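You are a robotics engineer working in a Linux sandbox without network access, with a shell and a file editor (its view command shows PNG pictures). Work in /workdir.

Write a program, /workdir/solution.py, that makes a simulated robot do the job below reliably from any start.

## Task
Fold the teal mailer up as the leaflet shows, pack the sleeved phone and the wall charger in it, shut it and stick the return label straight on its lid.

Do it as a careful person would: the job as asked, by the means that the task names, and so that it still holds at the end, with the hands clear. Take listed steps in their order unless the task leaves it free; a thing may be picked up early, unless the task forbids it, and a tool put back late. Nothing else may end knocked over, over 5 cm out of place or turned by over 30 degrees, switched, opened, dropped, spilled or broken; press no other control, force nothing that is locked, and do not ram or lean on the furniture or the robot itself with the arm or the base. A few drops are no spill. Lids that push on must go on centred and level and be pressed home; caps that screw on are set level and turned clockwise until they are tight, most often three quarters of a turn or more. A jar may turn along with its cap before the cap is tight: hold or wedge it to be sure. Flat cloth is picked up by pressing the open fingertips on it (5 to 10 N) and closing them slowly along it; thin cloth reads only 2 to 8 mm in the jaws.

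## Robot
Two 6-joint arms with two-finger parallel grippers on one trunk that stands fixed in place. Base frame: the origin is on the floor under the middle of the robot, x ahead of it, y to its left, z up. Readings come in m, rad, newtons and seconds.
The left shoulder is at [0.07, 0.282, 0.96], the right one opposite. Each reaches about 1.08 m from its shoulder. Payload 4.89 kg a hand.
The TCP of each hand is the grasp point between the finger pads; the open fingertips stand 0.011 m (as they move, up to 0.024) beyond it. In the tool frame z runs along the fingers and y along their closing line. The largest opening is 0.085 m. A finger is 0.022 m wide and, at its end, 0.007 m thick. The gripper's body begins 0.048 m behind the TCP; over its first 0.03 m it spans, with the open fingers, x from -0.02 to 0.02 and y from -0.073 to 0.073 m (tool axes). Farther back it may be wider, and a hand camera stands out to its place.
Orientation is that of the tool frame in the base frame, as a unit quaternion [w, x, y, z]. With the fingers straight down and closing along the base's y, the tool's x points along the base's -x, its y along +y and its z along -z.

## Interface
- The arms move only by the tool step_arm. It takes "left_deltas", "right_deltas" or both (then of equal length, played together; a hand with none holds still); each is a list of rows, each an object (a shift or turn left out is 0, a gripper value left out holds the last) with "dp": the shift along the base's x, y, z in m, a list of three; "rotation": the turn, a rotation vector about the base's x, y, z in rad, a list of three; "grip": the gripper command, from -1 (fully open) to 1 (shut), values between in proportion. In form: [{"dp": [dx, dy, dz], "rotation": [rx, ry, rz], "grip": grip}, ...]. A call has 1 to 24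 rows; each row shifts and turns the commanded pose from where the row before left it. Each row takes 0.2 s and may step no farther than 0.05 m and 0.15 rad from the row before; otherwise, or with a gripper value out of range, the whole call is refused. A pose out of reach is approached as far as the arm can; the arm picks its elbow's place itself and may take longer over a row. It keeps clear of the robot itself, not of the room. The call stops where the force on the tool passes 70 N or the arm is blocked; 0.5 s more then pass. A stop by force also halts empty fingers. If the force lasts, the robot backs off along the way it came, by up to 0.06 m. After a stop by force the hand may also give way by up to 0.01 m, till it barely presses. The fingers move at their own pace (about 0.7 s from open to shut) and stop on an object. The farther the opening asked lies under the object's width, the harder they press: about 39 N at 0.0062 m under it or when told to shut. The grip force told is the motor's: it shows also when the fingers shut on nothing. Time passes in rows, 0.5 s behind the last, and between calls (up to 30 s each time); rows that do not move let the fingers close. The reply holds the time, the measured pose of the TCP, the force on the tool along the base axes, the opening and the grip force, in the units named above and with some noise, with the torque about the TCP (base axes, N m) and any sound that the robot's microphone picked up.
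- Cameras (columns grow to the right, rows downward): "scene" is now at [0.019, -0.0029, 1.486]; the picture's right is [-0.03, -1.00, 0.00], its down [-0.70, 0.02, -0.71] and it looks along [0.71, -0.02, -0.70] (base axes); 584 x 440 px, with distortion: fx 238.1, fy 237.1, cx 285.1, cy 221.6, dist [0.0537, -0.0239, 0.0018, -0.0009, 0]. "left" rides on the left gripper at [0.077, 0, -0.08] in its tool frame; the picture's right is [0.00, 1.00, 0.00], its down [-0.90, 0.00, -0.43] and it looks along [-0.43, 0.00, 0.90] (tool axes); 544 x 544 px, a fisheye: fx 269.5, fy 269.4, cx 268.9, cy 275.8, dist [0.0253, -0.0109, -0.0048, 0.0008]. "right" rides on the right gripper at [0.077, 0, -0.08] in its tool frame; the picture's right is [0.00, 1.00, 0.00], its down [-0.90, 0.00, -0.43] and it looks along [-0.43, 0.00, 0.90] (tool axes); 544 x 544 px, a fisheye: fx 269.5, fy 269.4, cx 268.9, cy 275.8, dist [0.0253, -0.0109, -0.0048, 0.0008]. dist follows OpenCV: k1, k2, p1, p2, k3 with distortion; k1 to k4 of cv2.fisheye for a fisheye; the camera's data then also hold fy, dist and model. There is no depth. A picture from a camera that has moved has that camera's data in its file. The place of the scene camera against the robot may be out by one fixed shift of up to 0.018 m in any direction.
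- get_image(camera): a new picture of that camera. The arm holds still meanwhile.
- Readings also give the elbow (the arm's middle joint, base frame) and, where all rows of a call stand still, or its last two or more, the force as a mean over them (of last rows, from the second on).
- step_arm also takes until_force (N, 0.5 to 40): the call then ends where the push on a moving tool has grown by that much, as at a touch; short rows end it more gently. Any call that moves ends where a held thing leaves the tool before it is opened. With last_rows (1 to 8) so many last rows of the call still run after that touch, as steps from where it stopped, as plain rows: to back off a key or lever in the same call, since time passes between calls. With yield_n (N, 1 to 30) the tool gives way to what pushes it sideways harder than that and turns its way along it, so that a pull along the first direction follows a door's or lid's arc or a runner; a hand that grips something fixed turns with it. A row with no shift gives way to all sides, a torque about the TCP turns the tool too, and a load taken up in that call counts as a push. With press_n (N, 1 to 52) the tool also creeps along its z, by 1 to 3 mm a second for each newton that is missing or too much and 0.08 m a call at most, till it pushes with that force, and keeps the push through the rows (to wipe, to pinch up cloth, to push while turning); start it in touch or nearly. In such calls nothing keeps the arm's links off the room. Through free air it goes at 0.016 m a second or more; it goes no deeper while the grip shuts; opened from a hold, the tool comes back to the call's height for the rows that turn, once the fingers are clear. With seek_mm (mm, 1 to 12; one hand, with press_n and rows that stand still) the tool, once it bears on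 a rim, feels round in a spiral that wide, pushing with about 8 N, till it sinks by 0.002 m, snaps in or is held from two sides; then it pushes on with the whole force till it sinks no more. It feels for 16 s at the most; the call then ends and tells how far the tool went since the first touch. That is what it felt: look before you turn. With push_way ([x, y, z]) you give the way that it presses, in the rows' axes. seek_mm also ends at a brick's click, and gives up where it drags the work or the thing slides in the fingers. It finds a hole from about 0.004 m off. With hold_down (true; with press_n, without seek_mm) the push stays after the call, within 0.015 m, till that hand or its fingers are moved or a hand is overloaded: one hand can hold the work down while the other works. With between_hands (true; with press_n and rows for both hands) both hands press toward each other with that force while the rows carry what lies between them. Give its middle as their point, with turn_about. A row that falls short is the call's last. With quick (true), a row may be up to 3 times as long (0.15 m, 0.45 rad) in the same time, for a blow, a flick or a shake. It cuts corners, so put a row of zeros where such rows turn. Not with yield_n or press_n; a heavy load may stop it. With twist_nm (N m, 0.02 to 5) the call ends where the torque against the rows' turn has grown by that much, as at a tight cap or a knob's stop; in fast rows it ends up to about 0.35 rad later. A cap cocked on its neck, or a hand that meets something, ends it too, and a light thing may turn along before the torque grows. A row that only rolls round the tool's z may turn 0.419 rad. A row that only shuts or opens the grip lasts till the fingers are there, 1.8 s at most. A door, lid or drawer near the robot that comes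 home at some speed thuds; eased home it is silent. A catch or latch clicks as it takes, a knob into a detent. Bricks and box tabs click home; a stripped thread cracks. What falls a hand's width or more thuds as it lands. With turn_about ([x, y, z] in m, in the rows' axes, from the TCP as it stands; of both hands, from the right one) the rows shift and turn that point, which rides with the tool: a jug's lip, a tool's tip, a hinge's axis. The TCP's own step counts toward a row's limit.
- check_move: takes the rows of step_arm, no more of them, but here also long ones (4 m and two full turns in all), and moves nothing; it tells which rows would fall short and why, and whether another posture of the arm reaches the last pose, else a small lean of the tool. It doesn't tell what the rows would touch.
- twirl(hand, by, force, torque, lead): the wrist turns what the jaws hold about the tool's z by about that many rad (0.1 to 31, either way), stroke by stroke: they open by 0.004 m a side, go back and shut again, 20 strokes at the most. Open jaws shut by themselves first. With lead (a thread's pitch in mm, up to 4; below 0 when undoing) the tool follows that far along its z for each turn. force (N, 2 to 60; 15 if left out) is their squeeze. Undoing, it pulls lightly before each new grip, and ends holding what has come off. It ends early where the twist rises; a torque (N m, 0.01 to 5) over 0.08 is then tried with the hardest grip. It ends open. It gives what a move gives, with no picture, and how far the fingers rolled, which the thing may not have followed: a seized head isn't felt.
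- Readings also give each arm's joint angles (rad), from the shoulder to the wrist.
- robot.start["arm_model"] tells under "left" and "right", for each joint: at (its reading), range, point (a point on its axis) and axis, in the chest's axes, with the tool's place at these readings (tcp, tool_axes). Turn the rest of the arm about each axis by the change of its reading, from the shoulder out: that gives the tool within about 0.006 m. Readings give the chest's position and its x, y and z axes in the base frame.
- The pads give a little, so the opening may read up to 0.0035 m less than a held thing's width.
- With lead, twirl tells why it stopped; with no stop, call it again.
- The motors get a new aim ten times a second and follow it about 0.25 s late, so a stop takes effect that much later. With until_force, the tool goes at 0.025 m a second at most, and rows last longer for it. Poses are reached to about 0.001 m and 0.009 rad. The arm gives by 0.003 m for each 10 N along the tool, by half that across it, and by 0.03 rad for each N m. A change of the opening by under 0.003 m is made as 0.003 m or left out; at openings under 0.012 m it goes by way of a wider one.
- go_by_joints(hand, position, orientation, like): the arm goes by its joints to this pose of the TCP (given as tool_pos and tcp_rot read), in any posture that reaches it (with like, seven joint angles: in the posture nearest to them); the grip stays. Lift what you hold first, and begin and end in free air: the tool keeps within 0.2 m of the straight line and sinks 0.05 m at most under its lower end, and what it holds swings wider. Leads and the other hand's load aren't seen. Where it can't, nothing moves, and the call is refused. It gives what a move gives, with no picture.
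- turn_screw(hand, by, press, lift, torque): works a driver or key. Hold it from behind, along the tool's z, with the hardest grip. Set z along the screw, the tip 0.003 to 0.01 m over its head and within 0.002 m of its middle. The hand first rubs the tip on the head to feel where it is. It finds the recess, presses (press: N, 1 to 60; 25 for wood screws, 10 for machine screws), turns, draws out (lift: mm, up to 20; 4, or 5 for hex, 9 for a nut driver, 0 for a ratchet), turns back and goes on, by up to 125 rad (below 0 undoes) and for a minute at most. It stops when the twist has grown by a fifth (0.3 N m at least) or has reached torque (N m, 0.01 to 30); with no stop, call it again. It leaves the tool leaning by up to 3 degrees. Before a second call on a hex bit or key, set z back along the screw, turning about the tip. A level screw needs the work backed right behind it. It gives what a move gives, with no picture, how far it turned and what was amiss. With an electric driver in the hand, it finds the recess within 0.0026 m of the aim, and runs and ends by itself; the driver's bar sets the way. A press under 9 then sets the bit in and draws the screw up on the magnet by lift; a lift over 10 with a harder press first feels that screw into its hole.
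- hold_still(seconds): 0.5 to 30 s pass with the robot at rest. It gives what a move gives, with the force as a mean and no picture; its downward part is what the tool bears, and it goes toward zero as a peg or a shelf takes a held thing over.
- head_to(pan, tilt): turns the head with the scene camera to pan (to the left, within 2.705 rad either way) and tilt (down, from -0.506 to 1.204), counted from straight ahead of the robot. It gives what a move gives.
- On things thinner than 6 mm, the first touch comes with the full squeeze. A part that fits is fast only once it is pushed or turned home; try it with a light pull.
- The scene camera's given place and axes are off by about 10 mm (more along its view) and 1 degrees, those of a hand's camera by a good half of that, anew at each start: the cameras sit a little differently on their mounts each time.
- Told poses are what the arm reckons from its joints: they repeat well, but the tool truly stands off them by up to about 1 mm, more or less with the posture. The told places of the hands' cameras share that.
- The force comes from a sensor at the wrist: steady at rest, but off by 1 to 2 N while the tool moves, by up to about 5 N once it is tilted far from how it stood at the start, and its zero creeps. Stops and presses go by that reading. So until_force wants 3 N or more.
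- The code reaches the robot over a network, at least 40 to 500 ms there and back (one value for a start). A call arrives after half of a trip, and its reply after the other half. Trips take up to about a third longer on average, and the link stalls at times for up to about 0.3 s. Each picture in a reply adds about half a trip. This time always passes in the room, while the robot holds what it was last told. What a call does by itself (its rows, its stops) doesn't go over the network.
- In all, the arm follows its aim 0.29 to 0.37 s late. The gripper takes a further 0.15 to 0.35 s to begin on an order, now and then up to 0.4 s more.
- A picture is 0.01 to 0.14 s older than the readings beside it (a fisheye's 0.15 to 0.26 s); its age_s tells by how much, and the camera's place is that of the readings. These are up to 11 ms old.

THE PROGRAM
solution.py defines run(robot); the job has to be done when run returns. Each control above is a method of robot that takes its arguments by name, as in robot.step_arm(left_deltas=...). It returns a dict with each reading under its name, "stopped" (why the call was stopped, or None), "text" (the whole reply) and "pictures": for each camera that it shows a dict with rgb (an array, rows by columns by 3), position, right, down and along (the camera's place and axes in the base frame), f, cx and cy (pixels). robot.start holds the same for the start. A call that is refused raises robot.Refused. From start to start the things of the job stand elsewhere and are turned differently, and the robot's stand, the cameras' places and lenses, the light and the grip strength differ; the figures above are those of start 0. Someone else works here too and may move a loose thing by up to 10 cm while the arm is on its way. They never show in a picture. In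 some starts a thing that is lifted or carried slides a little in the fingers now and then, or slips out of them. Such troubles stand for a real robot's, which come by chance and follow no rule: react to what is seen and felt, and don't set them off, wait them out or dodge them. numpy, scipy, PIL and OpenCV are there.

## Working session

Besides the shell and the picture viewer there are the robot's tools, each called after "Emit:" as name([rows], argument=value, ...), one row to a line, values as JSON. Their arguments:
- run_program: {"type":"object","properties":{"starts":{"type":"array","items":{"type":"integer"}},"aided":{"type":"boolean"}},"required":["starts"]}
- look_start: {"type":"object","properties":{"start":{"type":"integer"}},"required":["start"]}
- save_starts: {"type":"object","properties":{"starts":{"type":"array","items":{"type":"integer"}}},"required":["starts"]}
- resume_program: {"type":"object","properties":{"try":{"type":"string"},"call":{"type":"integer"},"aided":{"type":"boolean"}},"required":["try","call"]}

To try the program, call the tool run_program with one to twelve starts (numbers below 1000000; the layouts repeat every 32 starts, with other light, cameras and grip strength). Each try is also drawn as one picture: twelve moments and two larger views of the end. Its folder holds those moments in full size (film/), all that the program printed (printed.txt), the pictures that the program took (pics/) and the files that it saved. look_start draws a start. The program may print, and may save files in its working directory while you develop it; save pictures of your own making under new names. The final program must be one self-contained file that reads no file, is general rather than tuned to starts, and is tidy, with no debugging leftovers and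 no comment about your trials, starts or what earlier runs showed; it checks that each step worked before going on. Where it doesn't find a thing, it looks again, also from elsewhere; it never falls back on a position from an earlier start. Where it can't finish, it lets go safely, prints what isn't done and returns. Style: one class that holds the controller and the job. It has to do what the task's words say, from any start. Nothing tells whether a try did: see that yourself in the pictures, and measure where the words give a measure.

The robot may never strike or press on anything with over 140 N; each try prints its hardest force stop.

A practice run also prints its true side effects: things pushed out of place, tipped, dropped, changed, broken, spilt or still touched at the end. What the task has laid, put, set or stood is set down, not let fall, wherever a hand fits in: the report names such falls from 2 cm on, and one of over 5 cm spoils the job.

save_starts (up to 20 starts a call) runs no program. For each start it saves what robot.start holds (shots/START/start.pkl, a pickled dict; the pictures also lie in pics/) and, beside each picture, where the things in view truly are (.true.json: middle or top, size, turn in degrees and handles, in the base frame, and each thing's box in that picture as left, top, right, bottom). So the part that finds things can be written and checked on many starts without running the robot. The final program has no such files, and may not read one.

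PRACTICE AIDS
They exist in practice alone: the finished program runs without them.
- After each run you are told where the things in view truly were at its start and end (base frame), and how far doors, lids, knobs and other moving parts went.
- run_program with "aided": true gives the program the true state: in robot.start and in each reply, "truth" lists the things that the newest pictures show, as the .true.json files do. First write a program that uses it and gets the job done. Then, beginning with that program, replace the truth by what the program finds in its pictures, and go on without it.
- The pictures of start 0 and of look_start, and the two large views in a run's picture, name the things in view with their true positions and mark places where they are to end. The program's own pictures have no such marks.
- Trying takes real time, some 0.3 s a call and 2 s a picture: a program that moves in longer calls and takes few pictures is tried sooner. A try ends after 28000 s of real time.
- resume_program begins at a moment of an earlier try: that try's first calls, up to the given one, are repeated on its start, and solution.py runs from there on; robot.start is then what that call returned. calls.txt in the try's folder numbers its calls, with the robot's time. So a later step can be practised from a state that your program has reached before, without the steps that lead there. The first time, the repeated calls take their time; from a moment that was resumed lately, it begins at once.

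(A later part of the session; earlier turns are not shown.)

```bash
cd /workdir; cat src/f_pack.py src/g_label.py src/z_dev.py v/body.py dev/cam.py
```

```text
    # ------------------------------------------------------------------ packing

    def room(self, way, ignore):
        """The least distance between the hand at a waypoint and the things on the table."""
        points = hand_points(way)
        return min(distance_to_thing(thing, points) for name, thing in self.things.items() if name not in ignore)

    def plan_grip(self, name):
        """The grip of the left hand with the most room and the least lean that the arm can reach."""
        thing, best = self.things[name], None
        phone = name == 'phone'
        for quarter in (0, 180) if phone else (0, 90, 180, 270):
            ahead = turn(Z, thing.yaw + quarter)[:, 0]
            width = thing.size[0 if quarter % 180 else 1]
            for lean in (14, 22, 30) if phone else (0, 12, 24, 34, 44):
                for spare in (22, 12):
                    tip = np.array([*thing.top[:2], TABLE + 4 + 11 * sin(lean)]) - 42 * phone * ahead
                    rot, gap = tool(sin(lean) * ahead - cos(lean) * Z, -ahead), min(85.0, width + spare)
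                    way = Way(tip - (overhang(width) - overhang(gap)) * rot[:, 2], rot, gap)
                    room = min(self.room(way._replace(tip=way.tip + rise * Z), [name]) for rise in (0, 20, 40))
                    angles, stretch = posture('left', way.tip - overhang(gap) * rot[:, 2] + 25 * Z, way.rot)
                    score = min(room, 12) + 0.1 * spare - 0.05 * lean - 0.01 * width \
                        - 400 * max(0, stretch - 0.96) - 0.3 * max(0, abs(angles[3]) - 110)
                    if best is None or score > best[0]:
                        best = score, way, ahead, width, room, stretch
        print('grip', name, 'lean %.0f' % np.degrees(np.arccos(-best[1].rot[2, 2])), np.round(best[3:], 2))
        return best[1:4]

    def pack(self, name):
        thing = self.things[name]
        way, ahead, width = self.plan_grip(name)
        self.go('left', [Way(way.tip + 50 * Z - 65 * way.rot[:, 2], way.rot, way.gap)])
        self.snap('hover ' + name, 'left')
        self.go('left', [Way(way.tip + 25 * Z), way._replace(speed=80)])
        self.say('at ' + name)
        self.grip('left', width - 10)
        self.say('gripped')
        taken = np.column_stack([ahead, np.cross(Z, ahead), Z])
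        if name == 'phone':
            # The hand cannot follow it down between the walls: the far end is set on the floor first.
            lie = turn(Y, 14)
            foot = np.array([62.0, -1.0, CARD]) - lie @ [63, 0, 0]
        else:
            lie = turn(Z, 90)
            foot = np.array([0.0, -1.0, CARD + self.things['phone'].size[2]])
        change = self.axes @ lie @ taken.T
        tip = self.world(foot) + change @ (self.aim['left'].tip - [*thing.top[:2], TABLE])
        self.carrying = name
        lifted, beside = self.aim['left'].tip + 55 * Z - 55 * way.rot[:, 2], self.world([-225, -55, 120])
        self.go('left', [Way(self.aim['left'].tip + 20 * Z, speed=80), Way(lifted)], 200)
        self.say('lifted')
        self.go('left', [Way(0.4 * lifted + 0.6 * beside), Way(beside, change @ way.rot), Way(tip + self.axes @ [0, -25, 90])], 200)
        self.snap('held ' + name, 'left', 'right')
        self.go('left', [Way(tip + self.axes @ [0, -6, 55]), Way(tip + 25 * Z), Way(tip + 8 * Z, speed=60)], 200)
        self.say('over the floor')
        self.go('left', [Way(tip - 2 * Z)], 25, touch=4)
        self.say('down')
        self.carrying = None
        self.grip('left', width + 5)
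        self.say('let go')
        self.go('left', [Way(tip + 25 * Z, speed=80), Way(tip + self.axes @ [0, -10, 55]), Way(tip + self.axes @ [0, -30, 100]),
                         Way(tip + self.axes @ [-60, -35, 150]), self.aside('left')])
        self.say('packed')

    # ------------------------------------------------------------------ the label

    def take_label(self):
        """The left hand pinches the end of the label that overhangs its block, and peels it off."""
        label = self.things['label']
        ahead = turn(Z, label.yaw)[:, 1]

        def pinch(y, z, pitch=31, **rest):
            rot = tool(cos(pitch) * ahead - sin(pitch) * Z, np.cross(Z, ahead))
            return Way(label.top + y * ahead + z * Z, rot, **rest)

        self.go('left', [pinch(-90, 70, 36, gap=32)])
        self.snap('hover label', 'left')
        self.go('left', [pinch(-62, 6), pinch(-30, 2, speed=60)])
        self.say('at label')
        self.go('left', [pinch(-30, 6, gap=16, speed=20)])
        self.grip('left', 0)
        self.say('pinched')
        self.go('left', [pinch(-25, 22), pinch(-21, 37), pinch(-21, 70)], 30)
        self.say('peeled')

    def stick_label(self):
        lid = 60.0

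        def pinch(y, z, pitch=30, **rest):
            return self.at([20, y, lid + z], tool([0, cos(pitch), -sin(pitch)], -X), **rest)

        def dab(y, z, **rest):
            return self.at([20, y, lid + z], tool(-Z, -Y), **rest)

        self.go('left', [pinch(-22, 70)], 150)
        self.snap('held label', 'left', 'right')
        self.say('over the lid')
        self.go('left', [pinch(-22, 45, speed=80), pinch(-27, 25), pinch(-30, 9, 28)], 30)
        self.say('laid')
        self.go('right', [self.at([50, 35, 150], tool([-0.25, -0.1, -1], X)), self.at([20, 28, lid + 12])])
        self.go('right', [self.at([20, 28, lid - 3]), Way(wait=0.4)], 30)
        self.say('pinned')
        self.go('left', [pinch(-27, 15, 28, gap=14)._replace(wait=0.8)], 15)
        self.go('left', [pinch(-42, 14, 28), pinch(-58, 13, 28), pinch(-90, 50, speed=100)], 25)
        self.say('out')
        self.move({'left': [self.aside('left')], 'right': [self.at([20, 28, lid + 25], speed=60), dab(28, 20, gap=30)]})
        for y in (28, 0, -28):
            self.go('right', [dab(y, 15), dab(y, 4), dab(y, -6 + y / 20, speed=25), Way(wait=0.8)], 80)
            self.say('dab')
            self.go('right', [dab(y, 15)], 80)
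        self.go('right', [dab(-28, 80), self.aside('right')])
        self.say('done')


SHORT={'front wall':'F','back wall':'B','lid':'Lid','tuck flap':'Tuck'}
for s_,S_ in (('left','l'),('right','r')):
    for a_,b_ in (('front ear','FE'),('back ear','BE'),('outer wall','O'),('wall top','T'),('inner wall','I'),('lid wing','W')): SHORT[s_+' '+a_]=S_+b_
np.set_printoptions(precision=1,suppress=True,linewidth=200)
class Spy:
    def __init__(s,r): s.r=r; s.T={}; s.start=r.start; s.Refused=r.Refused; s.note(r.start); s.n=0
    def note(s,r):
        t=r.get('truth') or []
        s.T.update({x['name']:x for x in (t['things'] if isinstance(t,dict) else t)})
    def __getattr__(s,n):
        f=getattr(s.r,n)
        def g(**kw):
            r=f(**kw); s.note(r); s.n+=1
            if n!='get_image':
                extra=[l for l in r['text'].split('\n') if l and not l.startswith(('stops so','left_','right_','clock','chest','head pan','left joints','right joints'))]
                if extra: print('   >>',' | '.join(e[:170] for e in extra))
            return r
        return g
class Dev(MailerJob):
    def __init__(s,robot):
        s.raw=robot; spy=Spy(robot); s.shown={}
        if 'left_tool_pos' not in spy.start: spy.start=spy.hold_still(seconds=0.5)
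        super().__init__(spy); s.T=spy.T; s.frames=[]
        for h in HANDS:
            if s.aim[h].gap<2: s.aim[h]=s.aim[h]._replace(gap=SHUT)
    def pics(s,*cs):
        if not hasattr(type(s.raw),'report'):
            for c in cs: s.robot.get_image(camera=c)
    def true_things(s):
        T=s.T; g=lambda n,size:Thing(np.array([*T[n]['centre'][:2],0])*1000+Z*(TABLE+size[2]),T[n]['yaw'],np.array(size,float))
        s.things={k:g(n,z) for k,n,z in (('phone','sleeved phone',(126,59,17)),('charger','wall charger',(64,36,22)),('label','return label',(60,85,52.5))) if n in T}
        l=s.things.get('label')
        if l: s.things['block']=Thing(l.top+turn(Z,l.yaw)@[0,17.5,0],l.yaw,np.array([40,66,52.]))
        pad=T.get('orange silicone pad',{'centre':[.707,.423]})['centre']; s.table_front=pad[0]*1000-77; s.table_right=pad[1]*1000-800
    def snap(s,tag,*cs):
        if hasattr(type(s.raw),'report') and not s.raw.pictures: return
        import pickle,copy
        P={c:s.robot.get_image(camera=c)['pictures'][c] for c in cs}
        for p in P.values(): p['png']=cv2.imencode('.png',p.pop('rgb'))[1]
        s.shots=getattr(s,'shots',0)+1
        pickle.dump(dict(tag=tag,pictures=P,truth=copy.deepcopy(s.T),now={k:v for k,v in s.now.items() if k not in('pictures','truth')},last=getattr(s,'last','')),open('shot%02d.pkl'%s.shots,'wb'))
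    def find_blank(s):
        s.move({h:[s.blank_view(h,0)] for h in HANDS}); s.snap('blank','left','right'); s.true_frame(); s.say('blank')
    def find_box(s,folded=None):
        s.snap('box','left','right','scene'); s.true_frame(); s.say('box')
    def survey(s):
        s.true_frame()
        for a,b in((0,1),(2,2),(1,0)):
            s.move({'left':[s.blank_view('left',a)],'right':[s.blank_view('right',b)]}); s.snap('survey','left','right'); s.say('view')
        s.look_things(0); s.true_frame()
    def look_things(s,n):
        s.go('left',[s.things_view(n)]); s.snap('things','left','scene'); s.say('things'); keep=s.table_front,s.table_right; s.true_things()
    def job(j):
        j.survey(); j.lay_ready(); j.fold_walls(); j.fold_rest(); j.finish()
    def finish(j):
        j.look_things(1); j.pack('phone'); j.find_box(); j.look_things(0); j.pack('charger'); j.find_box(); j.shut_lid()
        j.move({'left':j.lift_off('left')+[j.aside('left')],'right':[j.aside('right')]}); j.find_box()
        j.look_things(0); j.take_label(); j.stick_label(); j.find_box()
    def lid_angle(s): return 180-s.T['teal mailer back wall']['now']-s.T['teal mailer lid']['now']
    def true_frame(s):
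        t=s.T['teal mailer']; s.origin=np.array([t['centre'][0]*1000,t['centre'][1]*1000,TABLE]); s.axes=turn(Z,t['yaw'])
        if not hasattr(s,'table_front'): s.true_things()
    def say(s,t=''):
        s.last=t
        a={SHORT[n[12:]]:round(float(x['now'])) for n,x in s.T.items() if n[12:] in SHORT}
        ch=' '.join(f'{k}={v}' for k,v in a.items() if abs(v-s.shown.get(k,0))>=1); s.shown.update(a)
        b=s.T.get('teal mailer'); bx=''
        if b:
            d=s.local(np.array(b['centre'])*1000); dy=wrap(b['yaw']-np.degrees(np.arctan2(s.axes[1,0],s.axes[0,0])))
            bx='box(%.0f %.0f y%.0f t%.0f)'%(d[0],d[1],dy,b['tilt'])
        for n in('sleeved phone','wall charger','return label'):
            x=s.T.get(n)
            if x:
                d=s.local(np.array(x['centre'])*1000); v=(*d,wrap(x['yaw']-s.pose()[2]),x.get('tilt',0))
                if n in s.shown and np.abs(np.array(x['centre'])*1000-s.shown[n]).max()>1.5: bx+=' %s(%.0f %.0f %.0f y%.0f t%.0f)'%(n.split()[1][:5],*v); del s.shown[n]
                s.shown.setdefault(n,np.array(x['centre'])*1000)
        hs=' '.join('%s(%.0f %.0f %.0f)F(%.0f %.0f %.0f)w%.0f'%(h[0],*s.local(s.measured(h).tip),*(s.force(h)@s.axes),s.gap(h)) for h in HANDS)
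        rep=''
        if hasattr(type(s.raw),'report'): rep='\n        '+s.raw.report(); s.frames.append((t,s.raw.d.qpos.copy()))
        print('%5.1f #%d %s: %s %s %s'%(s.now['clock'],s.robot.n,t,ch,bx,hs)+rep)
def run(robot):
    import sys,traceback
    out=sys.stdout; sys.stdout=open('log.txt','w',buffering=1)
    try: Dev(robot).job()
    except Exception: traceback.print_exc(file=sys.stdout); out.write('exception\n')
    sys.stdout=out
import numpy as np, json, cv2
from PIL import Image
def load(path):
    c=json.load(open(path[:-4]+'.json')); c['rgb']=np.array(Image.open(path).convert('RGB'))
    for k in('position','right','down','along','dist'): c[k]=np.array(c[k],float)
    return c
def project(c,P):
    d=np.asarray(P,float)-c['position']
    x=d@c['right'];y=d@c['down'];z=d@c['along']; k=c['dist']
    if c['model']=='fisheye':
        r=np.hypot(x,y)+1e-12; t=np.arctan2(r,z); t2=t*t
        s=t*(1+t2*(k[0]+t2*(k[1]+t2*(k[2]+t2*k[3]))))/r
        u,v=x*s,y*s
        u=np.where(t>1.3,1e3,u)
    else:
        z=np.maximum(z,1e-3);x=x/z;y=y/z;r2=x*x+y*y;s=1+r2*(k[0]+r2*(k[1]+r2*k[4]))
        u=x*s+2*k[2]*x*y+k[3]*(r2+2*x*x); v=y*s+k[2]*(r2+2*y*y)+2*k[3]*x*y
        u=np.where(r2>3,1e3,u)
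    return np.stack([c['f']*u+c['cx'],c['fy']*v+c['cy']],-1)
def ray(c,uv):
    uv=np.asarray(uv,float); u=(uv[...,0]-c['cx'])/c['f']; v=(uv[...,1]-c['cy'])/c['fy']; k=c['dist']
    if c['model']=='fisheye':
        rd=np.hypot(u,v)+1e-12; t=rd.copy()
        for i in range(10):
            t2=t*t; t=rd/(1+t2*(k[0]+t2*(k[1]+t2*(k[2]+t2*k[3]))))
        x,y,z=u/rd*np.sin(t),v/rd*np.sin(t),np.cos(t)
    else:
        x,y=u.copy(),v.copy()
        for i in range(10):
            r2=x*x+y*y;s=1+r2*(k[0]+r2*(k[1]+r2*k[4]))
            x,y=(u-2*k[2]*x*y-k[3]*(r2+2*x*x))/s,(v-k[2]*(r2+2*y*y)-2*k[3]*x*y)/s
        z=np.ones_like(x)
    d=x[...,None]*c['right']+y[...,None]*c['down']+z[...,None]*c['along']
    return d/np.linalg.norm(d,axis=-1,keepdims=True)
def onplane(c,uv,z):
    d=ray(c,uv); return c['position']+d*((z-c['position'][2])/d[...,2])[...,None]
def rect(c,o,ex,ey,xr,yr,res):
    xs=np.arange(xr[0],xr[1],res); ys=np.arange(yr[1],yr[0],-res)
    X,Y=np.meshgrid(xs,ys); P=np.array(o)+X[...,None]*np.array(ex)+Y[...,None]*np.array(ey)
    uv=project(c,P).astype(np.float32)
    return cv2.remap(c['rgb'],uv[...,0],uv[...,1],cv2.INTER_CUBIC)
def tri(obs):
    A=np.zeros((3,3));b=np.zeros(3)
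    for c,uv in obs:
        d=ray(c,np.array(uv,float));M=np.eye(3)-np.outer(d,d);A+=M;b+=M@c['position']
    return np.linalg.solve(A,b)
```

```bash
cd /workdir; for s in 1 2 4; do echo == $s; sed -n '/#116/,$p' runs/043_start$s/log.txt | cut -c1-190 | head -48; done
```

```text
== 1
262.5 #116 box: lFE=89 box(0 0 y0 t0) l(-132 13 251)F(2 -2 -1)w0 r(20 4 6)F(1 -6 31)w0
267.2 #117 behind:  box(0 0 y0 t0) l(-120 82 106)F(3 -0 -3)w0 r(20 5 6)F(0 -5 31)w0
275.1 #119 wing over: lW=172 rT=93 B=86 Lid=-82 box(0 0 y0 t0) l(-50 96 72)F(-0 -3 6)w0 r(20 5 6)F(1 -4 31)w0
280.1 #120 wing: lW=98 B=89 Lid=-43 box(0 0 y0 t0) l(-146 30 144)F(3 -1 -3)w0 r(20 5 6)F(1 -5 31)w0
283.8 #124 box:  box(0 0 y0 t0) l(-133 14 251)F(2 -1 -2)w0 r(132 15 250)F(0 -0 -0)w0
293.8 #127 forked: B=90 Lid=-49 Tuck=23 box(0 -2 y-1 t0) l(-21 4 6)F(-3 -9 23)w0 r(38 123 151)F(0 -0 0)w7
297.3 #128 flap over: Lid=-56 box(0 -2 y-1 t0) l(-21 4 6)F(-3 -8 24)w0 r(39 127 115)F(1 -1 -0)w7
300.5 #129 flap: rFE=90 Lid=-43 box(0 -2 y-1 t0) l(-21 4 6)F(-3 -7 23)w0 r(39 80 214)F(1 -0 -0)w24
303.5 #133 box: rBE=90 box(0 0 y0 t0) l(-21 6 6)F(-3 -8 23)w0 r(132 19 250)F(-0 -0 -1)w0
307.3 #134 behind:  box(0 0 y0 t0) l(-21 6 6)F(-2 -6 23)w0 r(119 111 71)F(-1 -1 0)w0
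314.2 #136 wing over: F=90 B=88 rW=172 Lid=-88 box(-0 1 y1 t0) l(-21 6 6)F(-3 -3 23)w0 r(49 96 70)F(0 -1 4)w0
318.2 #137 wing: B=89 rW=96 Lid=-49 box(-0 1 y1 t0) l(-21 6 6)F(-3 -3 22)w0 r(147 31 143)F(-0 -0 -1)w0
321.9 #139 drawn in: B=90 Lid=-45 box(1 51 y1 t0) l(-22 58 6)F(0 -6 13)w0 r(133 15 250)F(-0 -0 -1)w0
324.8 #143 box:  box(0 0 y0 t0) l(-135 -36 251)F(3 -0 -2)w0 r(131 -38 250)F(-0 -0 -1)w0
328.2 #146 things:  box(0 0 y0 t0) l(-295 -2 252)F(1 -1 -0)w0 r(131 -38 250)F(-0 -0 -0)w0
grip phone lean 14 [ 59.  108.    0.7]
333.6 #149 at phone:  box(0 0 y0 t0) l(-280 17 13)F(1 -0 1)w82 r(131 -38 250)F(0 -0 -1)w0
335.3 #150 gripped:  box(0 0 y0 t0) l(-279 18 7)F(0 -0 1)w59 r(131 -38 250)F(0 -0 -1)w0
337.1 #151 lifted:  box(0 0 y0 t0) phone(-273 46 117 y-100 t0) l(-281 4 115)F(1 -0 -2)w59 r(131 -38 250)F(0 0 -1)w0
343.8 #155 over the floor:  box(0 0 y0 t0) phone(3 -4 35 y179 t14) l(-39 -3 43)F(-1 -0 -1)w59 r(131 -38 250)F(0 -0 -1)w0
345.0 #156 down:  box(0 0 y0 t0) phone(3 -3 26 y-180 t14) l(-39 -2 34)F(1 -0 0)w59 r(131 -38 250)F(-0 0 -1)w0
346.6 #157 let go:  box(0 0 y0 t0) phone(1 -3 11 y-180 t0) l(-39 -3 35)F(-1 -1 -1)w64 r(131 -38 250)F(0 0 -1)w0
351.0 #158 packed:  box(0 0 y0 t0) l(-133 13 251)F(3 -1 -2)w0 r(131 -38 250)F(0 -0 -1)w0
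351.0 #161 box:  box(0 0 y0 t0) l(-133 13 251)F(3 -1 -2)w0 r(131 -38 250)F(0 -0 -1)w0
354.1 #164 things:  box(0 0 y0 t0) l(-301 114 292)F(0 0 0)w0 r(131 -38 250)F(-0 -0 -1)w0
grip charger lean 0 [64.  37.1  0.9]
359.8 #167 at charger:  box(0 0 y0 t0) l(-356 174 11)F(-0 0 0)w85 r(131 -38 250)F(-0 -0 -0)w0
361.2 #168 gripped:  box(0 0 y0 t0) l(-356 174 5)F(-0 0 1)w64 r(131 -38 250)F(0 -0 -1)w0
363.1 #169 lifted:  box(0 0 y0 t0) charg(-356 175 121 y87 t0) l(-357 174 115)F(-0 0 -1)w64 r(131 -38 250)F(0 -0 -0)w0
370.4 #173 over the floor:  box(0 0 y0 t0) charg(-1 -3 39 y0 t0) l(-1 -3 32)F(0 0 0)w64 r(131 -38 250)F(-0 -0 -1)w0
   >> stopped in row 2 (left hand): the force on the tool changed by as much as was asked; the commanded pose now lies on the row's line, as far along as the tool got
371.8 #174 down:  box(0 0 y0 t0) charg(-1 -3 31 y0 t0) l(-1 -2 24)F(1 0 0)w64 r(131 -38 250)F(-0 -0 -1)w0
373.2 #175 let go:  box(0 0 y0 t0) l(-1 -3 26)F(0 -0 0)w69 r(131 -38 250)F(-0 -0 -0)w0
378.4 #176 packed:  box(0 0 y0 t0) l(-130 14 251)F(2 -1 -2)w0 r(131 -38 250)F(-0 -0 -0)w0
378.4 #179 box:  box(0 0 y0 t0) l(-130 14 251)F(2 -1 -2)w0 r(131 -38 250)F(-0 -0 -0)w0
382.7 #180 behind: B=89 Lid=-64 Tuck=22 box(-1 2 y3 t0) phone(1 -1 11 y-177 t0) charg(-1 -0 31 y3 t0) l(-92 5 58)F(-1 -4 20)w0 r(-0 152 119)F(-0 -0 0)w0
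387.7 #181 lid down: rFE=89 Lid=-49 box(-1 2 y3 t0) l(-92 5 58)F(-0 -4 20)w0 r(0 -17 96)F(-0 -0 0)w0
389.6 #182 lid free:  box(-1 2 y3 t0) l(-92 5 58)F(-1 -4 20)w0 r(-0 34 186)F(-0 0 -0)w0
391.8 #186 box:  box(0 0 y0 t0) l(-91 8 58)F(-2 -4 21)w0 r(133 4 251)F(-0 0 -1)w0
397.0 #187 astride:  box(0 0 y0 t0) l(-91 8 58)F(0 -5 21)w0 r(-0 -27 116)F(0 -0 0)w51
400.1 #188 steered:  box(0 0 y0 t0) l(-91 8 58)F(0 -4 21)w0 r(0 -23 92)F(1 0 -0)w33
401.5 #189 entered:  box(0 0 y0 t0) l(-91 8 58)F(1 -4 20)w0 r(1 -28 76)F(1 -0 -1)w33
407.0 #190 shut:  box(0 0 y0 t0) l(-91 8 58)F(0 -4 21)w0 r(0 -50 48)F(0 0 0)w56
408.8 #191 let go:  box(0 0 y0 t0) l(-91 8 58)F(1 -3 21)w0 r(1 -50 128)F(1 0 -0)w56
413.1 #195 box:  box(0 0 y0 t0) l(-131 14 251)F(2 -1 -2)w0 r(132 14 251)F(-0 -0 -1)w0
416.3 #198 things: rBE=89 box(0 0 y0 t0) l(-291 129 291)F(1 -0 0)w0 r(132 14 251)F(-0 -0 -1)w0
423.1 #201 at label:  box(0 0 y0 t0) l(-278 174 54)F(1 -2 0)w32 r(132 13 251)F(0 -0 -0)w0
426.4 #203 pinched:  box(0 0 y0 t0) label(-261 200 60 y-36 t0) l(-278 175 60)F(4 2 1)w0 r(132 13 251)F(0 -0 -0)w0
== 2
== 4
276.1 #116 clicked:  box(0 0 y0 t0) l(-85 -2 18)F(-7 -6 24)w9 r(20 5 6)F(1 -4 31)w0
   >> heard: click, click
283.0 #118 pressed: lI=86 lT=94 B=89 box(0 0 y0 t0) l(-81 -2 62)F(-2 -4 25)w0 r(20 5 6)F(0 -4 31)w0
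284.4 #119 locked: lT=93 box(0 0 y0 t0) l(-84 -10 99)F(0 0 -1)w0 r(20 5 6)F(0 -5 32)w0
287.1 #123 box: lFE=89 box(0 0 y0 t0) l(-132 14 251)F(-2 -0 -1)w0 r(20 5 6)F(1 -5 32)w0
292.2 #124 behind:  box(0 0 y0 t0) l(-118 82 105)F(-1 0 -1)w0 r(20 5 6)F(0 -4 33)w0
300.2 #126 wing over: lW=172 Lid=-82 B=86 box(-0 1 y0 t0) l(-49 96 71)F(-1 -1 5)w0 r(20 5 6)F(1 -4 32)w0
304.3 #127 wing: lW=98 Lid=-43 B=89 box(-0 1 y0 t0) l(-145 32 144)F(-2 0 -1)w0 r(20 5 6)F(1 -4 32)w0
308.0 #131 box: lBE=89 box(0 0 y0 t0) l(-133 15 251)F(-2 0 -1)w0 r(130 14 250)F(-1 -2 3)w0
318.7 #134 forked: lBE=90 Lid=-44 B=91 lFE=90 Tuck=1 box(0 -1 y-1 t0) l(-19 5 5)F(-5 -8 27)w0 r(37 124 152)F(-0 -0 0)w6
322.2 #135 flap over: Lid=-55 B=90 box(0 -1 y-1 t0) l(-19 5 5)F(-5 -8 28)w0 r(38 126 116)F(2 -3 3)w6
325.5 #136 flap: Lid=-44 rFE=90 box(0 -1 y-1 t0) l(-19 5 5)F(-5 -7 26)w0 r(38 80 215)F(0 -1 0)w24
328.4 #140 box: lFE=89 box(0 0 y0 t0) l(-19 6 5)F(-5 -8 27)w0 r(131 18 251)F(-1 -2 3)w0
332.6 #141 behind:  box(0 0 y0 t0) l(-19 6 5)F(-3 -7 26)w0 r(118 111 71)F(-2 -1 4)w0
339.6 #143 wing over: Lid=-87 B=88 rW=172 F=90 box(-0 1 y1 t0) l(-20 7 5)F(-4 -5 27)w0 r(48 96 71)F(-1 -3 6)w0
343.7 #144 wing: Lid=-49 B=89 rW=96 box(-0 1 y1 t0) l(-20 7 5)F(-5 -5 26)w0 r(146 31 144)F(-3 -1 3)w0
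347.7 #146 drawn in: Lid=-45 B=90 lFE=90 box(2 52 y0 t0) l(-20 60 5)F(-2 -8 17)w0 r(132 14 251)F(-1 -3 4)w0
351.5 #150 box:  box(0 0 y0 t0) l(-133 -38 250)F(-2 0 -1)w0 r(130 -38 251)F(-1 -3 3)w0
355.1 #153 things:  box(0 0 y0 t0) l(-362 -9 251)F(-1 -0 -0)w0 r(130 -38 251)F(-1 -2 3)w0
grip phone lean 14 [ 59.  112.2   0.6]
361.9 #156 at phone:  box(0 0 y0 t0) l(-344 42 12)F(-1 -1 0)w81 r(130 -38 251)F(-1 -2 3)w0
363.6 #157 gripped:  box(0 0 y0 t0) l(-345 43 6)F(-0 -0 1)w59 r(130 -38 251)F(-1 -2 4)w0
365.5 #158 lifted:  box(0 0 y0 t0) phone(-358 70 118 y115 t0) l(-340 31 115)F(-0 0 -1)w59 r(130 -38 251)F(-1 -2 3)w0
374.2 #162 over the floor:  box(0 0 y0 t0) phone(4 0 35 y0 t14) l(-38 -0 42)F(0 0 0)w59 r(130 -38 251)F(-1 -2 4)w0
375.5 #163 down:  box(0 0 y0 t0) phone(4 -1 26 y0 t14) l(-38 -1 33)F(0 0 -1)w59 r(130 -38 251)F(-1 -2 4)w0
377.0 #164 let go:  box(0 0 y0 t0) phone(1 -1 11 y0 t0) l(-38 -1 34)F(0 -0 0)w64 r(130 -38 251)F(-1 -2 4)w0
382.1 #165 packed:  box(0 0 y0 t0) l(-130 14 250)F(-2 -0 -1)w0 r(130 -38 251)F(-1 -2 3)w0
382.1 #168 box:  box(0 0 y0 t0) l(-130 14 250)F(-2 -0 -1)w0 r(130 -38 251)F(-1 -2 3)w0
385.8 #171 things: rBE=90 box(0 0 y0 t0) l(-369 107 291)F(-0 -0 -0)w0 r(130 -38 251)F(-1 -2 4)w0
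grip charger lean 0 [36.  40.1  0.9]
392.7 #174 at charger:  box(0 0 y0 t0) l(-244 215 7)F(0 -0 1)w58 r(130 -38 251)F(-2 -3 4)w0
394.4 #175 gripped:  box(0 0 y0 t0) charg(-244 214 11 y-116 t0) l(-244 215 4)F(0 -1 1)w36 r(130 -38 251)F(-1 -2 4)w0
396.3 #176 lifted:  box(0 0 y0 t0) charg(-244 214 121 y-116 t0) l(-244 214 114)F(-0 -0 -0)w36 r(130 -38 251)F(-1 -3 4)w0
404.5 #180 over the floor:  box(0 0 y0 t0) charg(1 -2 39 y-90 t0) l(1 -1 32)F(0 -0 -0)w36 r(130 -38 251)F(-1 -2 4)w0
   >> stopped in row 2 (left hand): the force on the tool changed by as much as was asked; the commanded pose now lies on the row's line, as far along as the tool got
406.2 #181 down:  box(0 0 y0 t0) charg(1 -1 31 y-90 t0) l(1 -1 24)F(-0 -1 1)w36 r(130 -38 251)F(-1 -2 4)w0
407.7 #182 let go:  box(0 0 y0 t0) l(0 -1 24)F(-0 -0 1)w41 r(130 -38 251)F(-2 -2 4)w0
412.2 #183 packed:  box(0 0 y0 t0) l(-132 14 251)F(-2 -0 -1)w0 r(130 -38 251)F(-1 -2 4)w0
412.2 #186 box:  box(0 0 y0 t0) l(-132 14 251)F(-2 -0 -1)w0 r(130 -38 251)F(-1 -2 4)w0
417.0 #187 behind: Lid=-62 Tuck=0 box(0 0 y1 t0) l(-93 5 58)F(-1 -6 24)w0 r(-1 152 119)F(-1 -1 3)w0
422.1 #188 lid down: Lid=-49 box(0 0 y1 t0) l(-93 5 58)F(-1 -5 23)w0 r(-0 -17 96)F(-1 -0 1)w0
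424.0 #189 lid free:  box(-0 1 y1 t0) l(-93 5 58)F(-1 -5 23)w0 r(-0 35 186)F(-1 -0 1)w0
426.3 #193 box:  box(0 0 y0 t0) l(-93 6 58)F(-1 -5 23)w0 r(132 11 252)F(-2 -2 4)w0
431.4 #194 astride:  box(0 0 y-1 t0) l(-93 6 58)F(-1 -5 23)w0 r(-1 -27 117)F(-1 1 1)w52
434.5 #195 steered:  box(0 0 y-1 t0) l(-93 6 58)F(-1 -4 23)w0 r(-0 -22 92)F(1 -2 2)w33
436.0 #196 entered:  box(0 0 y-1 t0) l(-93 6 58)F(-1 -5 23)w0 r(0 -27 77)F(2 -3 2)w33
441.5 #197 shut:  box(0 0 y-1 t0) l(-93 6 58)F(-1 -4 23)w0 r(1 -49 48)F(0 -0 1)w56
443.4 #198 let go:  box(0 0 y-1 t0) l(-93 6 58)F(-1 -4 22)w0 r(0 -50 129)F(-1 -0 0)w56
```

```bash
cd /workdir; diff <(sed -n '/def fold_flap/,/def draw_in/p' v/src_v2/e_fold.py) <(sed -n '/def fold_flap/,/def draw_in/p' src/e_fold.py); ls runs | tail -30; ls runs/043_start1
```

```text
8c8,10
<         self.go('right', [self.at([110, -10, 200]), fork(lid, 0, 85, 70), fork(lid, 0, gap=70)._replace(speed=120)])
---
>         flap = max(0.0, lid - 90)
>         start = fork(lid, flap, gap=70)
>         self.go('right', [Way(start.tip + 70 * Z, start.rot, 70), start._replace(speed=120)])
11c13
<         self.go('right', [fork(lid + t * (155 - lid), t * 112) for t in span(0, 1, 0.1)], 120)
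---
>         self.go('right', [fork(lid + t * (158 - lid), flap + t * (118 - flap)) for t in span(0, 1, 0.1)] + [Way(wait=0.6)], 120)
13,14c15,16
<         self.go('right', [fork(155 - t * 32, 112 - t * 52) for t in span(0, 1, 0.25)]
<                 + [fork(123, 60, gap=24)._replace(wait=0.4), fork(123, 60, 80, 24)], 120)
---
>         self.go('right', [fork(158 - t * 32, 118 - t * 58) for t in span(0, 1, 0.25)]
>                 + [fork(126, 60, gap=24)._replace(wait=0.4), fork(126, 60, 80, 24)], 120)
18,20c20,21
<         """One finger sweeps a wing round till it lies on the lid, so that it springs back to square."""
<         s, lid = SIDE[hand], self.lid_angle()
<         up, ahead = np.array([0, -cos(lid), sin(lid)]), np.array([0, -sin(lid), -cos(lid)])
---
>         """One finger sweeps a wing round till it lies on the lid, and bends the lid back with it."""
>         s, rest = SIDE[hand], self.lid_angle()
22,23c23,26
<         def behind_wing(angle, deeper=0.0):
<             swing, reach = np.interp(angle, [0, 70, 170], [-22, 0, 80]), np.interp(angle, [0, 60, 180], [42, 40, 36])
---
>         def behind_wing(angle, lid):
>             swing, reach = np.interp(angle, [0, 70, 170], [-13, 0, 80]), np.interp(angle, [0, 60, 180], [42, 40, 36])
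>             lean = np.interp(angle, [20, 130], [min(lid, 97), min(lid, 112)])
>             up, ahead = np.array([0, -cos(lean), sin(lean)]), np.array([0, -sin(lean), -cos(lean)])
25c28,29
<             point = self.on_lid(lid, s * 77, 54) + reach * (s * cos(angle) * X + sin(angle) * ahead) - deeper * ahead
---
>             ahead = np.array([0, -sin(lid), -cos(lid)])
>             point = self.on_lid(lid, s * 77, 54) + reach * (s * cos(angle) * X + sin(angle) * ahead)
29,30c33,34
<         first = behind_wing(-25)
<         self.go(hand, [Way(first.tip + self.axes @ [s * 75, -60, 70], first.rot, SHUT), Way(first.tip + self.axes @ [s * 45, 5, 15]), first])
---
>         first = behind_wing(-28, rest)
>         self.go(hand, [Way(first.tip + self.axes @ [s * 75, -50, 70], first.rot, SHUT), Way(first.tip + self.axes @ [s * 45, 5, 15]), first])
32c36,37
<         self.go(hand, [behind_wing(a) for a in span(-25, 175, 15)] + [behind_wing(175, 18)._replace(wait=0.4)], 70)
---
>         self.go(hand, [behind_wing(a, rest) for a in span(-28, 175, 15)]
>                 + [behind_wing(175, lid) for lid in span(rest, 168, 15)] + [Way(wait=0.6)], 70)
34c39,40
<         self.go(hand, [behind_wing(a) for a in span(175, 75, 25)] + [Way(behind_wing(75).tip + self.axes @ [s * 60, -20, 20])], 130)
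---
>         self.go(hand, [behind_wing(175, 140)] + [behind_wing(a, 125) for a in span(175, 75, 25)]
>                 + [Way(behind_wing(75, 125).tip + self.axes @ [s * 50, -25, 30])], 130)
024_start0
024_start15
025_start2
026_start15
027_start0
027_start15
027_start7
028_start0
029_start0
030_start0
031_start0
032_start0
033_start0
034_start0
035_start0
036_start0
037_start0
038_start0
039_start0
040_start0
041_start0
042_start0
043_start1
043_start11
043_start12
043_start15
043_start2
043_start20
043_start4
043_start7
calls.txt
film
film.png
log.txt
pics
printed.txt
shot01.pkl
shot02.pkl
shot03.pkl
shot04.pkl
shot05.pkl
shot06.pkl
shot07.pkl
shot08.pkl
shot09.pkl
shot10.pkl
shot11.pkl
shot12.pkl
shot13.pkl
shot14.pkl
shot15.pkl
shot16.pkl
shot17.pkl
shot18.pkl
shot19.pkl
shot20.pkl
shot21.pkl
shot22.pkl
shot23.pkl
shot24.pkl
shot25.pkl
shot26.pkl
shot27.pkl
shot28.pkl
shot29.pkl
shot30.pkl
shot31.pkl
shot32.pkl
solution.py
```

```bash
cd /workdir; for s in 2 11 12; do echo == $s; grep -n -E "grip |charg|phone|stop|reach|block" runs/043_start$s/log.txt | cut -c1-230 | head -32; done
```

```text
== 2
79:grip phone lean 14 [59.  -1.9  0.9]
80:297.3 #147 at phone:  box(0 0 y0 t0) l(-321 224 11)F(-1 0 4)w71 r(150 -41 251)F(1 -1 -1)w0
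82:300.4 #149 lifted:  box(0 0 y0 t0) phone(-323 251 113 y-83 t1) label(-235 182 52 y-10 t0) l(-319 211 114)F(-0 -0 -2)w59 r(150 -41 251)F(1 -1 -0)w0
83:308.8 #153 over the floor:  box(0 0 y0 t0) phone(0 -2 31 y-180 t14) l(-40 -2 43)F(-0 -0 -1)w59 r(150 -41 251)F(1 -1 -0)w0
84:   >> stopped in row 2 (left hand): the force on the tool changed by as much as was asked; the commanded pose now lies on the row's line, as far along as the tool got
85:309.9 #154 down:  box(0 0 y0 t0) phone(0 -2 27 y-180 t13) l(-40 -2 37)F(0 0 -2)w59 r(150 -41 251)F(1 -1 -0)w0
86:311.2 #155 let go:  box(0 0 y0 t0) phone(-2 -1 11 y179 t0) l(-40 -2 39)F(0 0 0)w64 r(150 -41 251)F(1 -1 0)w0
90:grip charger lean 34 [64.  18.   0.9]
91:321.5 #165 at charger: rT=93 rFE=89 Lid=-49 Tuck=22 lW=98 box(13 -23 y1 t0) phone(11 -24 11 y-179 t0) l(-127 211 17)F(-1 -1 1)w85 r(150 -41 251)F(1 -1 -1)w0
93:324.6 #167 lifted: Lid=-47 box(13 -23 y1 t0) charg(-118 186 111 y18 t0) l(-118 186 111)F(0 -1 -1)w64 r(150 -41 251)F(1 -1 -1)w0
94:330.4 #171 over the floor:  box(13 -23 y1 t0) charg(0 0 39 y0 t0) l(-1 -0 39)F(0 -1 0)w64 r(150 -41 251)F(1 -1 -0)w0
95:   >> stopped in row 2 (left hand): the force on the tool changed by as much as was asked; the commanded pose now lies on the row's line, as far along as the tool got
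96:331.9 #172 down:  box(13 -23 y1 t0) charg(0 0 31 y0 t0) l(-1 -0 31)F(0 -1 1)w64 r(150 -41 251)F(1 -2 -0)w0
100:341.1 #178 behind: rBE=89 B=89 Lid=-64 Tuck=21 box(1 6 y3 t0) phone(-2 5 11 y-177 t0) charg(-13 28 31 y2 t0) l(-92 5 58)F(-0 -3 22)w0 r(-0 153 117)F(0 -0 -1)w0
114:386.6 #205 over the lid: B=90 rW=94 Lid=-40 lW=98 box(34 -3 y-16 t0) phone(29 -3 11 y165 t0) charg(25 22 31 y-15 t0) label(15 5 111 y0 t36) l(21 -23 130)F(0 -3 1)w0 r(132 14 251)F(1 -1 -1)w0
== 11
53:   >> stopped in row 13 (right hand): the held thing left the tool; the commanded pose is now the measured one
88:grip phone lean 14 [59.  48.8  0.8]
89:338.3 #163 at phone:  box(0 0 y0 t0) l(-210 33 13)F(-0 -1 0)w81 r(182 -46 251)F(2 1 -2)w0
91:341.7 #165 lifted:  box(0 0 y0 t0) phone(-239 43 117 y-18 t0) l(-199 30 114)F(-0 -0 -1)w59 r(182 -46 251)F(1 1 -1)w0
92:350.5 #170 over the floor:  box(0 0 y0 t0) phone(4 -1 35 y-180 t14) l(-38 -1 43)F(0 0 -1)w59 r(182 -46 251)F(2 1 -1)w0
93:351.7 #171 down:  box(0 0 y0 t0) phone(4 -1 26 y-180 t14) l(-38 -1 34)F(-0 -1 1)w59 r(182 -47 251)F(2 0 -2)w0
94:353.0 #172 let go:  box(0 0 y0 t0) phone(2 -1 11 y-179 t0) l(-38 -1 34)F(-0 -0 0)w64 r(182 -47 251)F(1 0 -1)w0
98:grip charger lean 44 [64.  15.5  1. ]
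99:   >> left hand out of reach, approached as far as the arm can: row 3 (row 3: joint 3 at its end (1 is at the shoulder); short by 0.013 m and 0.0 rad)
100:363.8 #182 at charger:  box(0 0 y0 t0) l(-189 309 42)F(0 1 1)w85 r(182 -47 251)F(2 1 -2)w0
122:428.6 #222 over the lid: Lid=-44 box(35 3 y-17 t0) phone(32 2 11 y165 t0) label(19 3 110 y0 t37) l(21 -22 129)F(0 1 2)w0 r(132 13 251)F(1 1 -1)w0
== 12
45:   >> stopped in row 13 (right hand): the held thing left the tool; the commanded pose is now the measured one
80:grip phone lean 14 [59.  48.1  0.8]
81:342.2 #149 at phone:  box(0 0 y0 t0) l(-276 32 12)F(-1 -0 -0)w81 r(131 -37 250)F(1 0 0)w0
83:345.6 #151 lifted:  box(0 0 y0 t0) phone(-305 41 113 y162 t4) l(-265 29 114)F(-0 -0 -2)w59 r(131 -37 250)F(1 -0 0)w0
84:355.2 #156 over the floor:  box(0 0 y0 t0) phone(2 -2 32 y0 t18) l(-39 -1 43)F(-1 0 -1)w59 r(131 -37 250)F(0 0 0)w0
85:   >> stopped in row 2 (left hand): the force on the tool changed by as much as was asked; the commanded pose now lies on the row's line, as far along as the tool got
86:356.7 #157 down:  box(0 0 y0 t0) phone(3 -2 25 y0 t17) l(-38 -1 36)F(-1 0 -1)w59 r(131 -37 250)F(0 -0 0)w0
87:358.4 #158 let go:  box(0 0 y0 t0) phone(0 -2 11 y0 t0) l(-39 -1 37)F(-0 0 -0)w64 r(132 -37 250)F(1 0 0)w0
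91:grip charger lean 0 [36.  29.7  0.9]
92:371.3 #168 at charger:  box(0 0 y0 t0) l(-256 170 8)F(-1 0 -0)w58 r(132 -37 250)F(1 -0 0)w0
95:374.9 #170 lifted:  box(0 0 y0 t0) charg(-249 172 37 y50 t31) l(-256 170 115)F(-0 0 -1)w31 r(132 -37 250)F(1 -0 0)w0
96:   >> stopped in row 1 (left hand): the held thing left the tool; the commanded pose is now the measured one
97:379.6 #174 over the floor: lW=99 Lid=-42 box(11 -5 y-2 t0) phone(10 -5 11 y-2 t0) charg(-199 208 18 y91 t90) l(0 -1 31)F(-0 0 -0)w26 r(131 -37 250)F(1 -0 0)w0
102:391.6 #181 behind: lW=172 Lid=-120 Tuck=25 box(-22 -39 y15 t1) phone(-22 -39 12 y14 t1) l(-94 7 58)F(-4 1 23)w0 r(-0 148 123)F(0 -0 0)w0
111:422.1 #196 box: lW=104 Lid=-77 Tuck=24 box(0 0 y0 t0) phone(0 0 11 y0 t0) l(-131 15 250)F(1 1 0)w0 r(130 15 252)F(0 -1 0)w0
116:443.2 #208 over the lid: lFE=90 lI=87 box(3 -12 y1 t0) phone(2 -9 11 y1 t0) label(19 2 112 y0 t36) l(20 -22 130)F(1 -0 -0)w0 r(130 15 252)F(1 -1 0)w0
```

```bash
cd /workdir; cut -c1-170 runs/038_start0/printed.txt | head -80
```

```text
173.4 #5 forked: B=88 F=88 lBE=88 rT=93 lFE=89 rW=6 rO=90 rI=86 rFE=89 Lid=1 box(0 0 y0 t0) l(-20 6 6)F(-5 -6 49)w0 r(38 56 180)F(-1 0 0)w5
176.2 #6 flap over: Lid=-45 Tuck=94 box(0 0 y0 t0) l(-20 6 6)F(-5 -5 49)w0 r(38 127 128)F(1 5 9)w7
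179.5 #7 flap: Lid=-18 Tuck=40 box(-0 1 y0 t0) l(-20 7 6)F(-2 -4 49)w0 r(38 72 217)F(-1 1 -0)w24
183.7 #11 behind:  box(0 0 y0 t0) l(-20 6 6)F(-3 -4 49)w0 r(117 95 94)F(1 0 1)w0
189.2 #12 wing over: B=84 rW=172 Lid=-29 box(0 0 y0 t0) l(-20 6 6)F(-2 -2 49)w0 r(49 77 101)F(-0 -2 1)w0
192.8 #13 wing: B=88 rW=91 Lid=-11 box(0 0 y0 t0) l(-20 6 6)F(-2 -2 49)w0 r(155 19 133)F(0 -0 0)w0
196.4 #16 resync left [ 1.2 -0.7 13.6]:  box(-1 -2 y0 t0) l(-171 -11 156)F(2 -0 1)w0 r(171 -10 171)F(-0 -0 0)w0
203.2 #19 ready: rW=89 Lid=-10 box(2 7 y4 t0) l(-235 -49 -23)F(2 -1 1)w0 r(21 6 6)F(-1 -3 28)w0
208.0 #20 up: lO=81 lT=7 lI=6 box(2 7 y4 t0) l(-99 -8 105)F(1 -1 1)w0 r(21 6 6)F(-1 -3 28)w0
212.9 #21 over: lBE=90 lFE=90 lO=90 lT=99 lI=10 box(2 7 y4 t0) l(-44 -8 52)F(1 -1 2)w0 r(21 6 6)F(-0 -2 28)w0
215.3 #22 raised: lBE=88 lFE=89 lI=1 box(2 7 y4 t0) l(-190 -20 131)F(2 -0 0)w0 r(21 6 6)F(-0 -3 28)w0
219.3 #24 raised: lBE=90 lFE=90 lT=54 lI=2 box(0 0 y0 t0) l(-74 -3 67)F(-1 -1 -0)w56 r(19 -2 6)F(-1 -2 28)w0
223.4 #25 half: lT=99 lI=52 box(1 -0 y0 t0) l(-73 -3 17)F(2 -0 2)w33 r(19 -2 6)F(-0 -2 28)w0
225.7 #26 shut: lT=72 lI=108 box(1 -0 y0 t0) l(-84 -4 18)F(6 2 -8)w10 r(19 -2 6)F(0 -3 28)w0
   >> heard: click, click
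227.3 #27 clicked: B=89 lT=80 lI=100 box(1 -0 y0 t0) l(-84 -3 16)F(-2 -5 19)w10 r(19 -2 6)F(-0 -1 27)w0
233.6 #29 pressed: lT=94 lI=86 box(1 -0 y0 t0) l(-81 -3 63)F(-0 -3 22)w0 r(19 -2 6)F(-1 -1 27)w0
234.8 #30 locked: lFE=89 box(1 -0 y0 t0) l(-84 -10 100)F(1 0 -1)w0 r(19 -2 6)F(-0 -3 28)w0
240.1 #32 behind:  box(0 0 y0 t0) l(-117 88 100)F(1 0 2)w0 r(18 -2 6)F(-1 -3 28)w0
245.7 #33 wing over: B=87 lBE=89 Lid=-25 lW=172 box(0 1 y0 t0) l(-48 69 103)F(1 -3 -1)w0 r(18 -1 6)F(-1 -2 28)w0
249.2 #34 wing: B=89 Lid=-11 lW=91 box(0 1 y0 t0) l(-155 10 131)F(2 -1 1)w0 r(18 -1 6)F(-0 -2 28)w0
251.2 #37 drawn in: B=90 F=89 lBE=90 Lid=-9 box(0 45 y2 t0) l(-155 10 131)F(2 -0 1)w0 r(21 45 6)F(0 -5 14)w0
grip phone 12.91 (array([0.3, 1. , 0. ]), np.float64(59.0), np.float64(74.10082679903483), np.float64(0.7542059121521607))
261.6 #42 at phone: lW=90 rBE=90 box(0 0 y0 t0) l(-265 37 14)F(0 1 -0)w81 r(162 -75 170)F(-1 1 1)w0
263.1 #43 gripped:  box(0 0 y0 t0) l(-266 38 8)F(-0 1 -0)w59 r(162 -75 170)F(-1 0 1)w0
264.9 #44 lifted:  box(0 0 y0 t0) phone(-305 54 139 y157 t0) l(-266 37 138)F(0 1 -2)w59 r(162 -75 170)F(-1 0 1)w0
271.8 #46 over the floor: lW=91 box(12 1 y-1 t0) phone(4 -2 35 y0 t14) l(-37 -2 44)F(1 0 -1)w59 r(162 -75 170)F(-0 0 1)w0
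272.9 #47 down:  box(12 3 y-1 t0) phone(4 -2 24 y0 t14) l(-37 -2 33)F(0 0 -1)w59 r(162 -75 170)F(-0 0 1)w0
274.3 #48 let go: B=89 Lid=-12 lW=90 rBE=89 box(11 4 y-2 t0) phone(3 -1 11 y1 t0) l(-37 -2 35)F(1 0 -0)w64 r(162 -75 170)F(-0 0 1)w0
276.6 #49 packed: Lid=-11 box(11 4 y-2 t0) l(-137 -37 163)F(1 0 -0)w64 r(162 -75 171)F(-1 0 1)w0
grip charger 13.84 (array([-0.1, -1. ,  0. ]), np.float64(36.0), np.float64(55.053873016831055), np.float64(0.924707372284069))
280.5 #53 at charger:  box(0 0 y0 t0) l(-404 244 9)F(0 0 0)w58 r(154 -73 171)F(-1 0 1)w0
281.9 #54 gripped:  box(0 0 y0 t0) l(-404 244 5)F(0 1 1)w36 r(154 -73 171)F(-1 1 1)w0
283.6 #55 lifted:  box(0 0 y0 t0) charg(-404 243 141 y-13 t0) l(-404 243 136)F(1 0 -1)w36 r(154 -73 171)F(-0 1 1)w0
288.1 #56 over the floor:  box(0 0 y0 t0) charg(1 -1 38 y0 t3) l(1 -1 34)F(1 1 -0)w36 r(154 -73 171)F(0 1 1)w0
   >> stopped in row 2 (left hand): the force on the tool changed by as much as was asked; the commanded pose now lies on the row's line, as far along as the tool got
289.6 #57 down:  box(0 0 y0 t0) charg(1 -1 33 y0 t3) l(1 -1 28)F(1 1 1)w36 r(154 -73 171)F(0 0 1)w0
291.0 #58 let go:  box(0 0 y0 t0) charg(1 -1 31 y0 t0) l(1 -2 29)F(1 0 0)w41 r(154 -73 171)F(0 1 1)w0
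293.4 #59 packed:  box(0 0 y0 t0) l(-100 -36 153)F(1 -0 -0)w41 r(154 -73 171)F(-1 1 1)w0
296.4 #63 behind:  box(0 0 y0 t0) l(-93 6 58)F(0 -3 21)w0 r(-0 99 141)F(1 1 0)w0
300.8 #64 lid down: B=91 Lid=64 box(0 0 y0 t0) l(-93 6 58)F(1 -2 21)w0 r(1 -17 96)F(-0 2 2)w0
303.5 #65 lid free: Lid=34 box(0 0 y0 t0) l(-93 6 58)F(0 -3 22)w0 r(-0 35 184)F(-0 1 0)w0
305.9 #69 astride: rFE=90 Lid=52 Tuck=46 rBE=90 box(0 0 y0 t0) l(-93 6 58)F(0 -2 21)w0 r(-0 -26 116)F(1 1 1)w54
308.3 #70 steered: B=88 rFE=89 Lid=65 Tuck=115 box(0 0 y1 t0) l(-93 6 58)F(1 -1 21)w0 r(-1 -24 92)F(-1 -4 3)w34
309.6 #71 entered: Lid=76 Tuck=114 box(0 1 y1 t0) l(-93 6 58)F(1 -2 21)w0 r(-1 -29 77)F(0 -4 2)w33
315.2 #74 shut: B=91 rFE=90 Lid=92 Tuck=88 rBE=89 box(0 1 y1 t0) l(-93 6 58)F(1 -2 21)w0 r(-0 -48 50)F(0 -0 7)w57
316.9 #75 let go:  box(0 1 y1 t0) l(-93 6 58)F(0 -2 21)w0 r(-1 -48 127)F(-1 0 -0)w56
320.7 #82 clear:  box(0 1 y1 t0) l(-170 -10 171)F(2 -0 1)w0 r(170 -10 169)F(-0 1 1)w0
326.6 #83 later:  box(0 1 y1 t0) l(-170 -10 171)F(2 -0 1)w0 r(170 -10 169)F(0 1 1)w0
```

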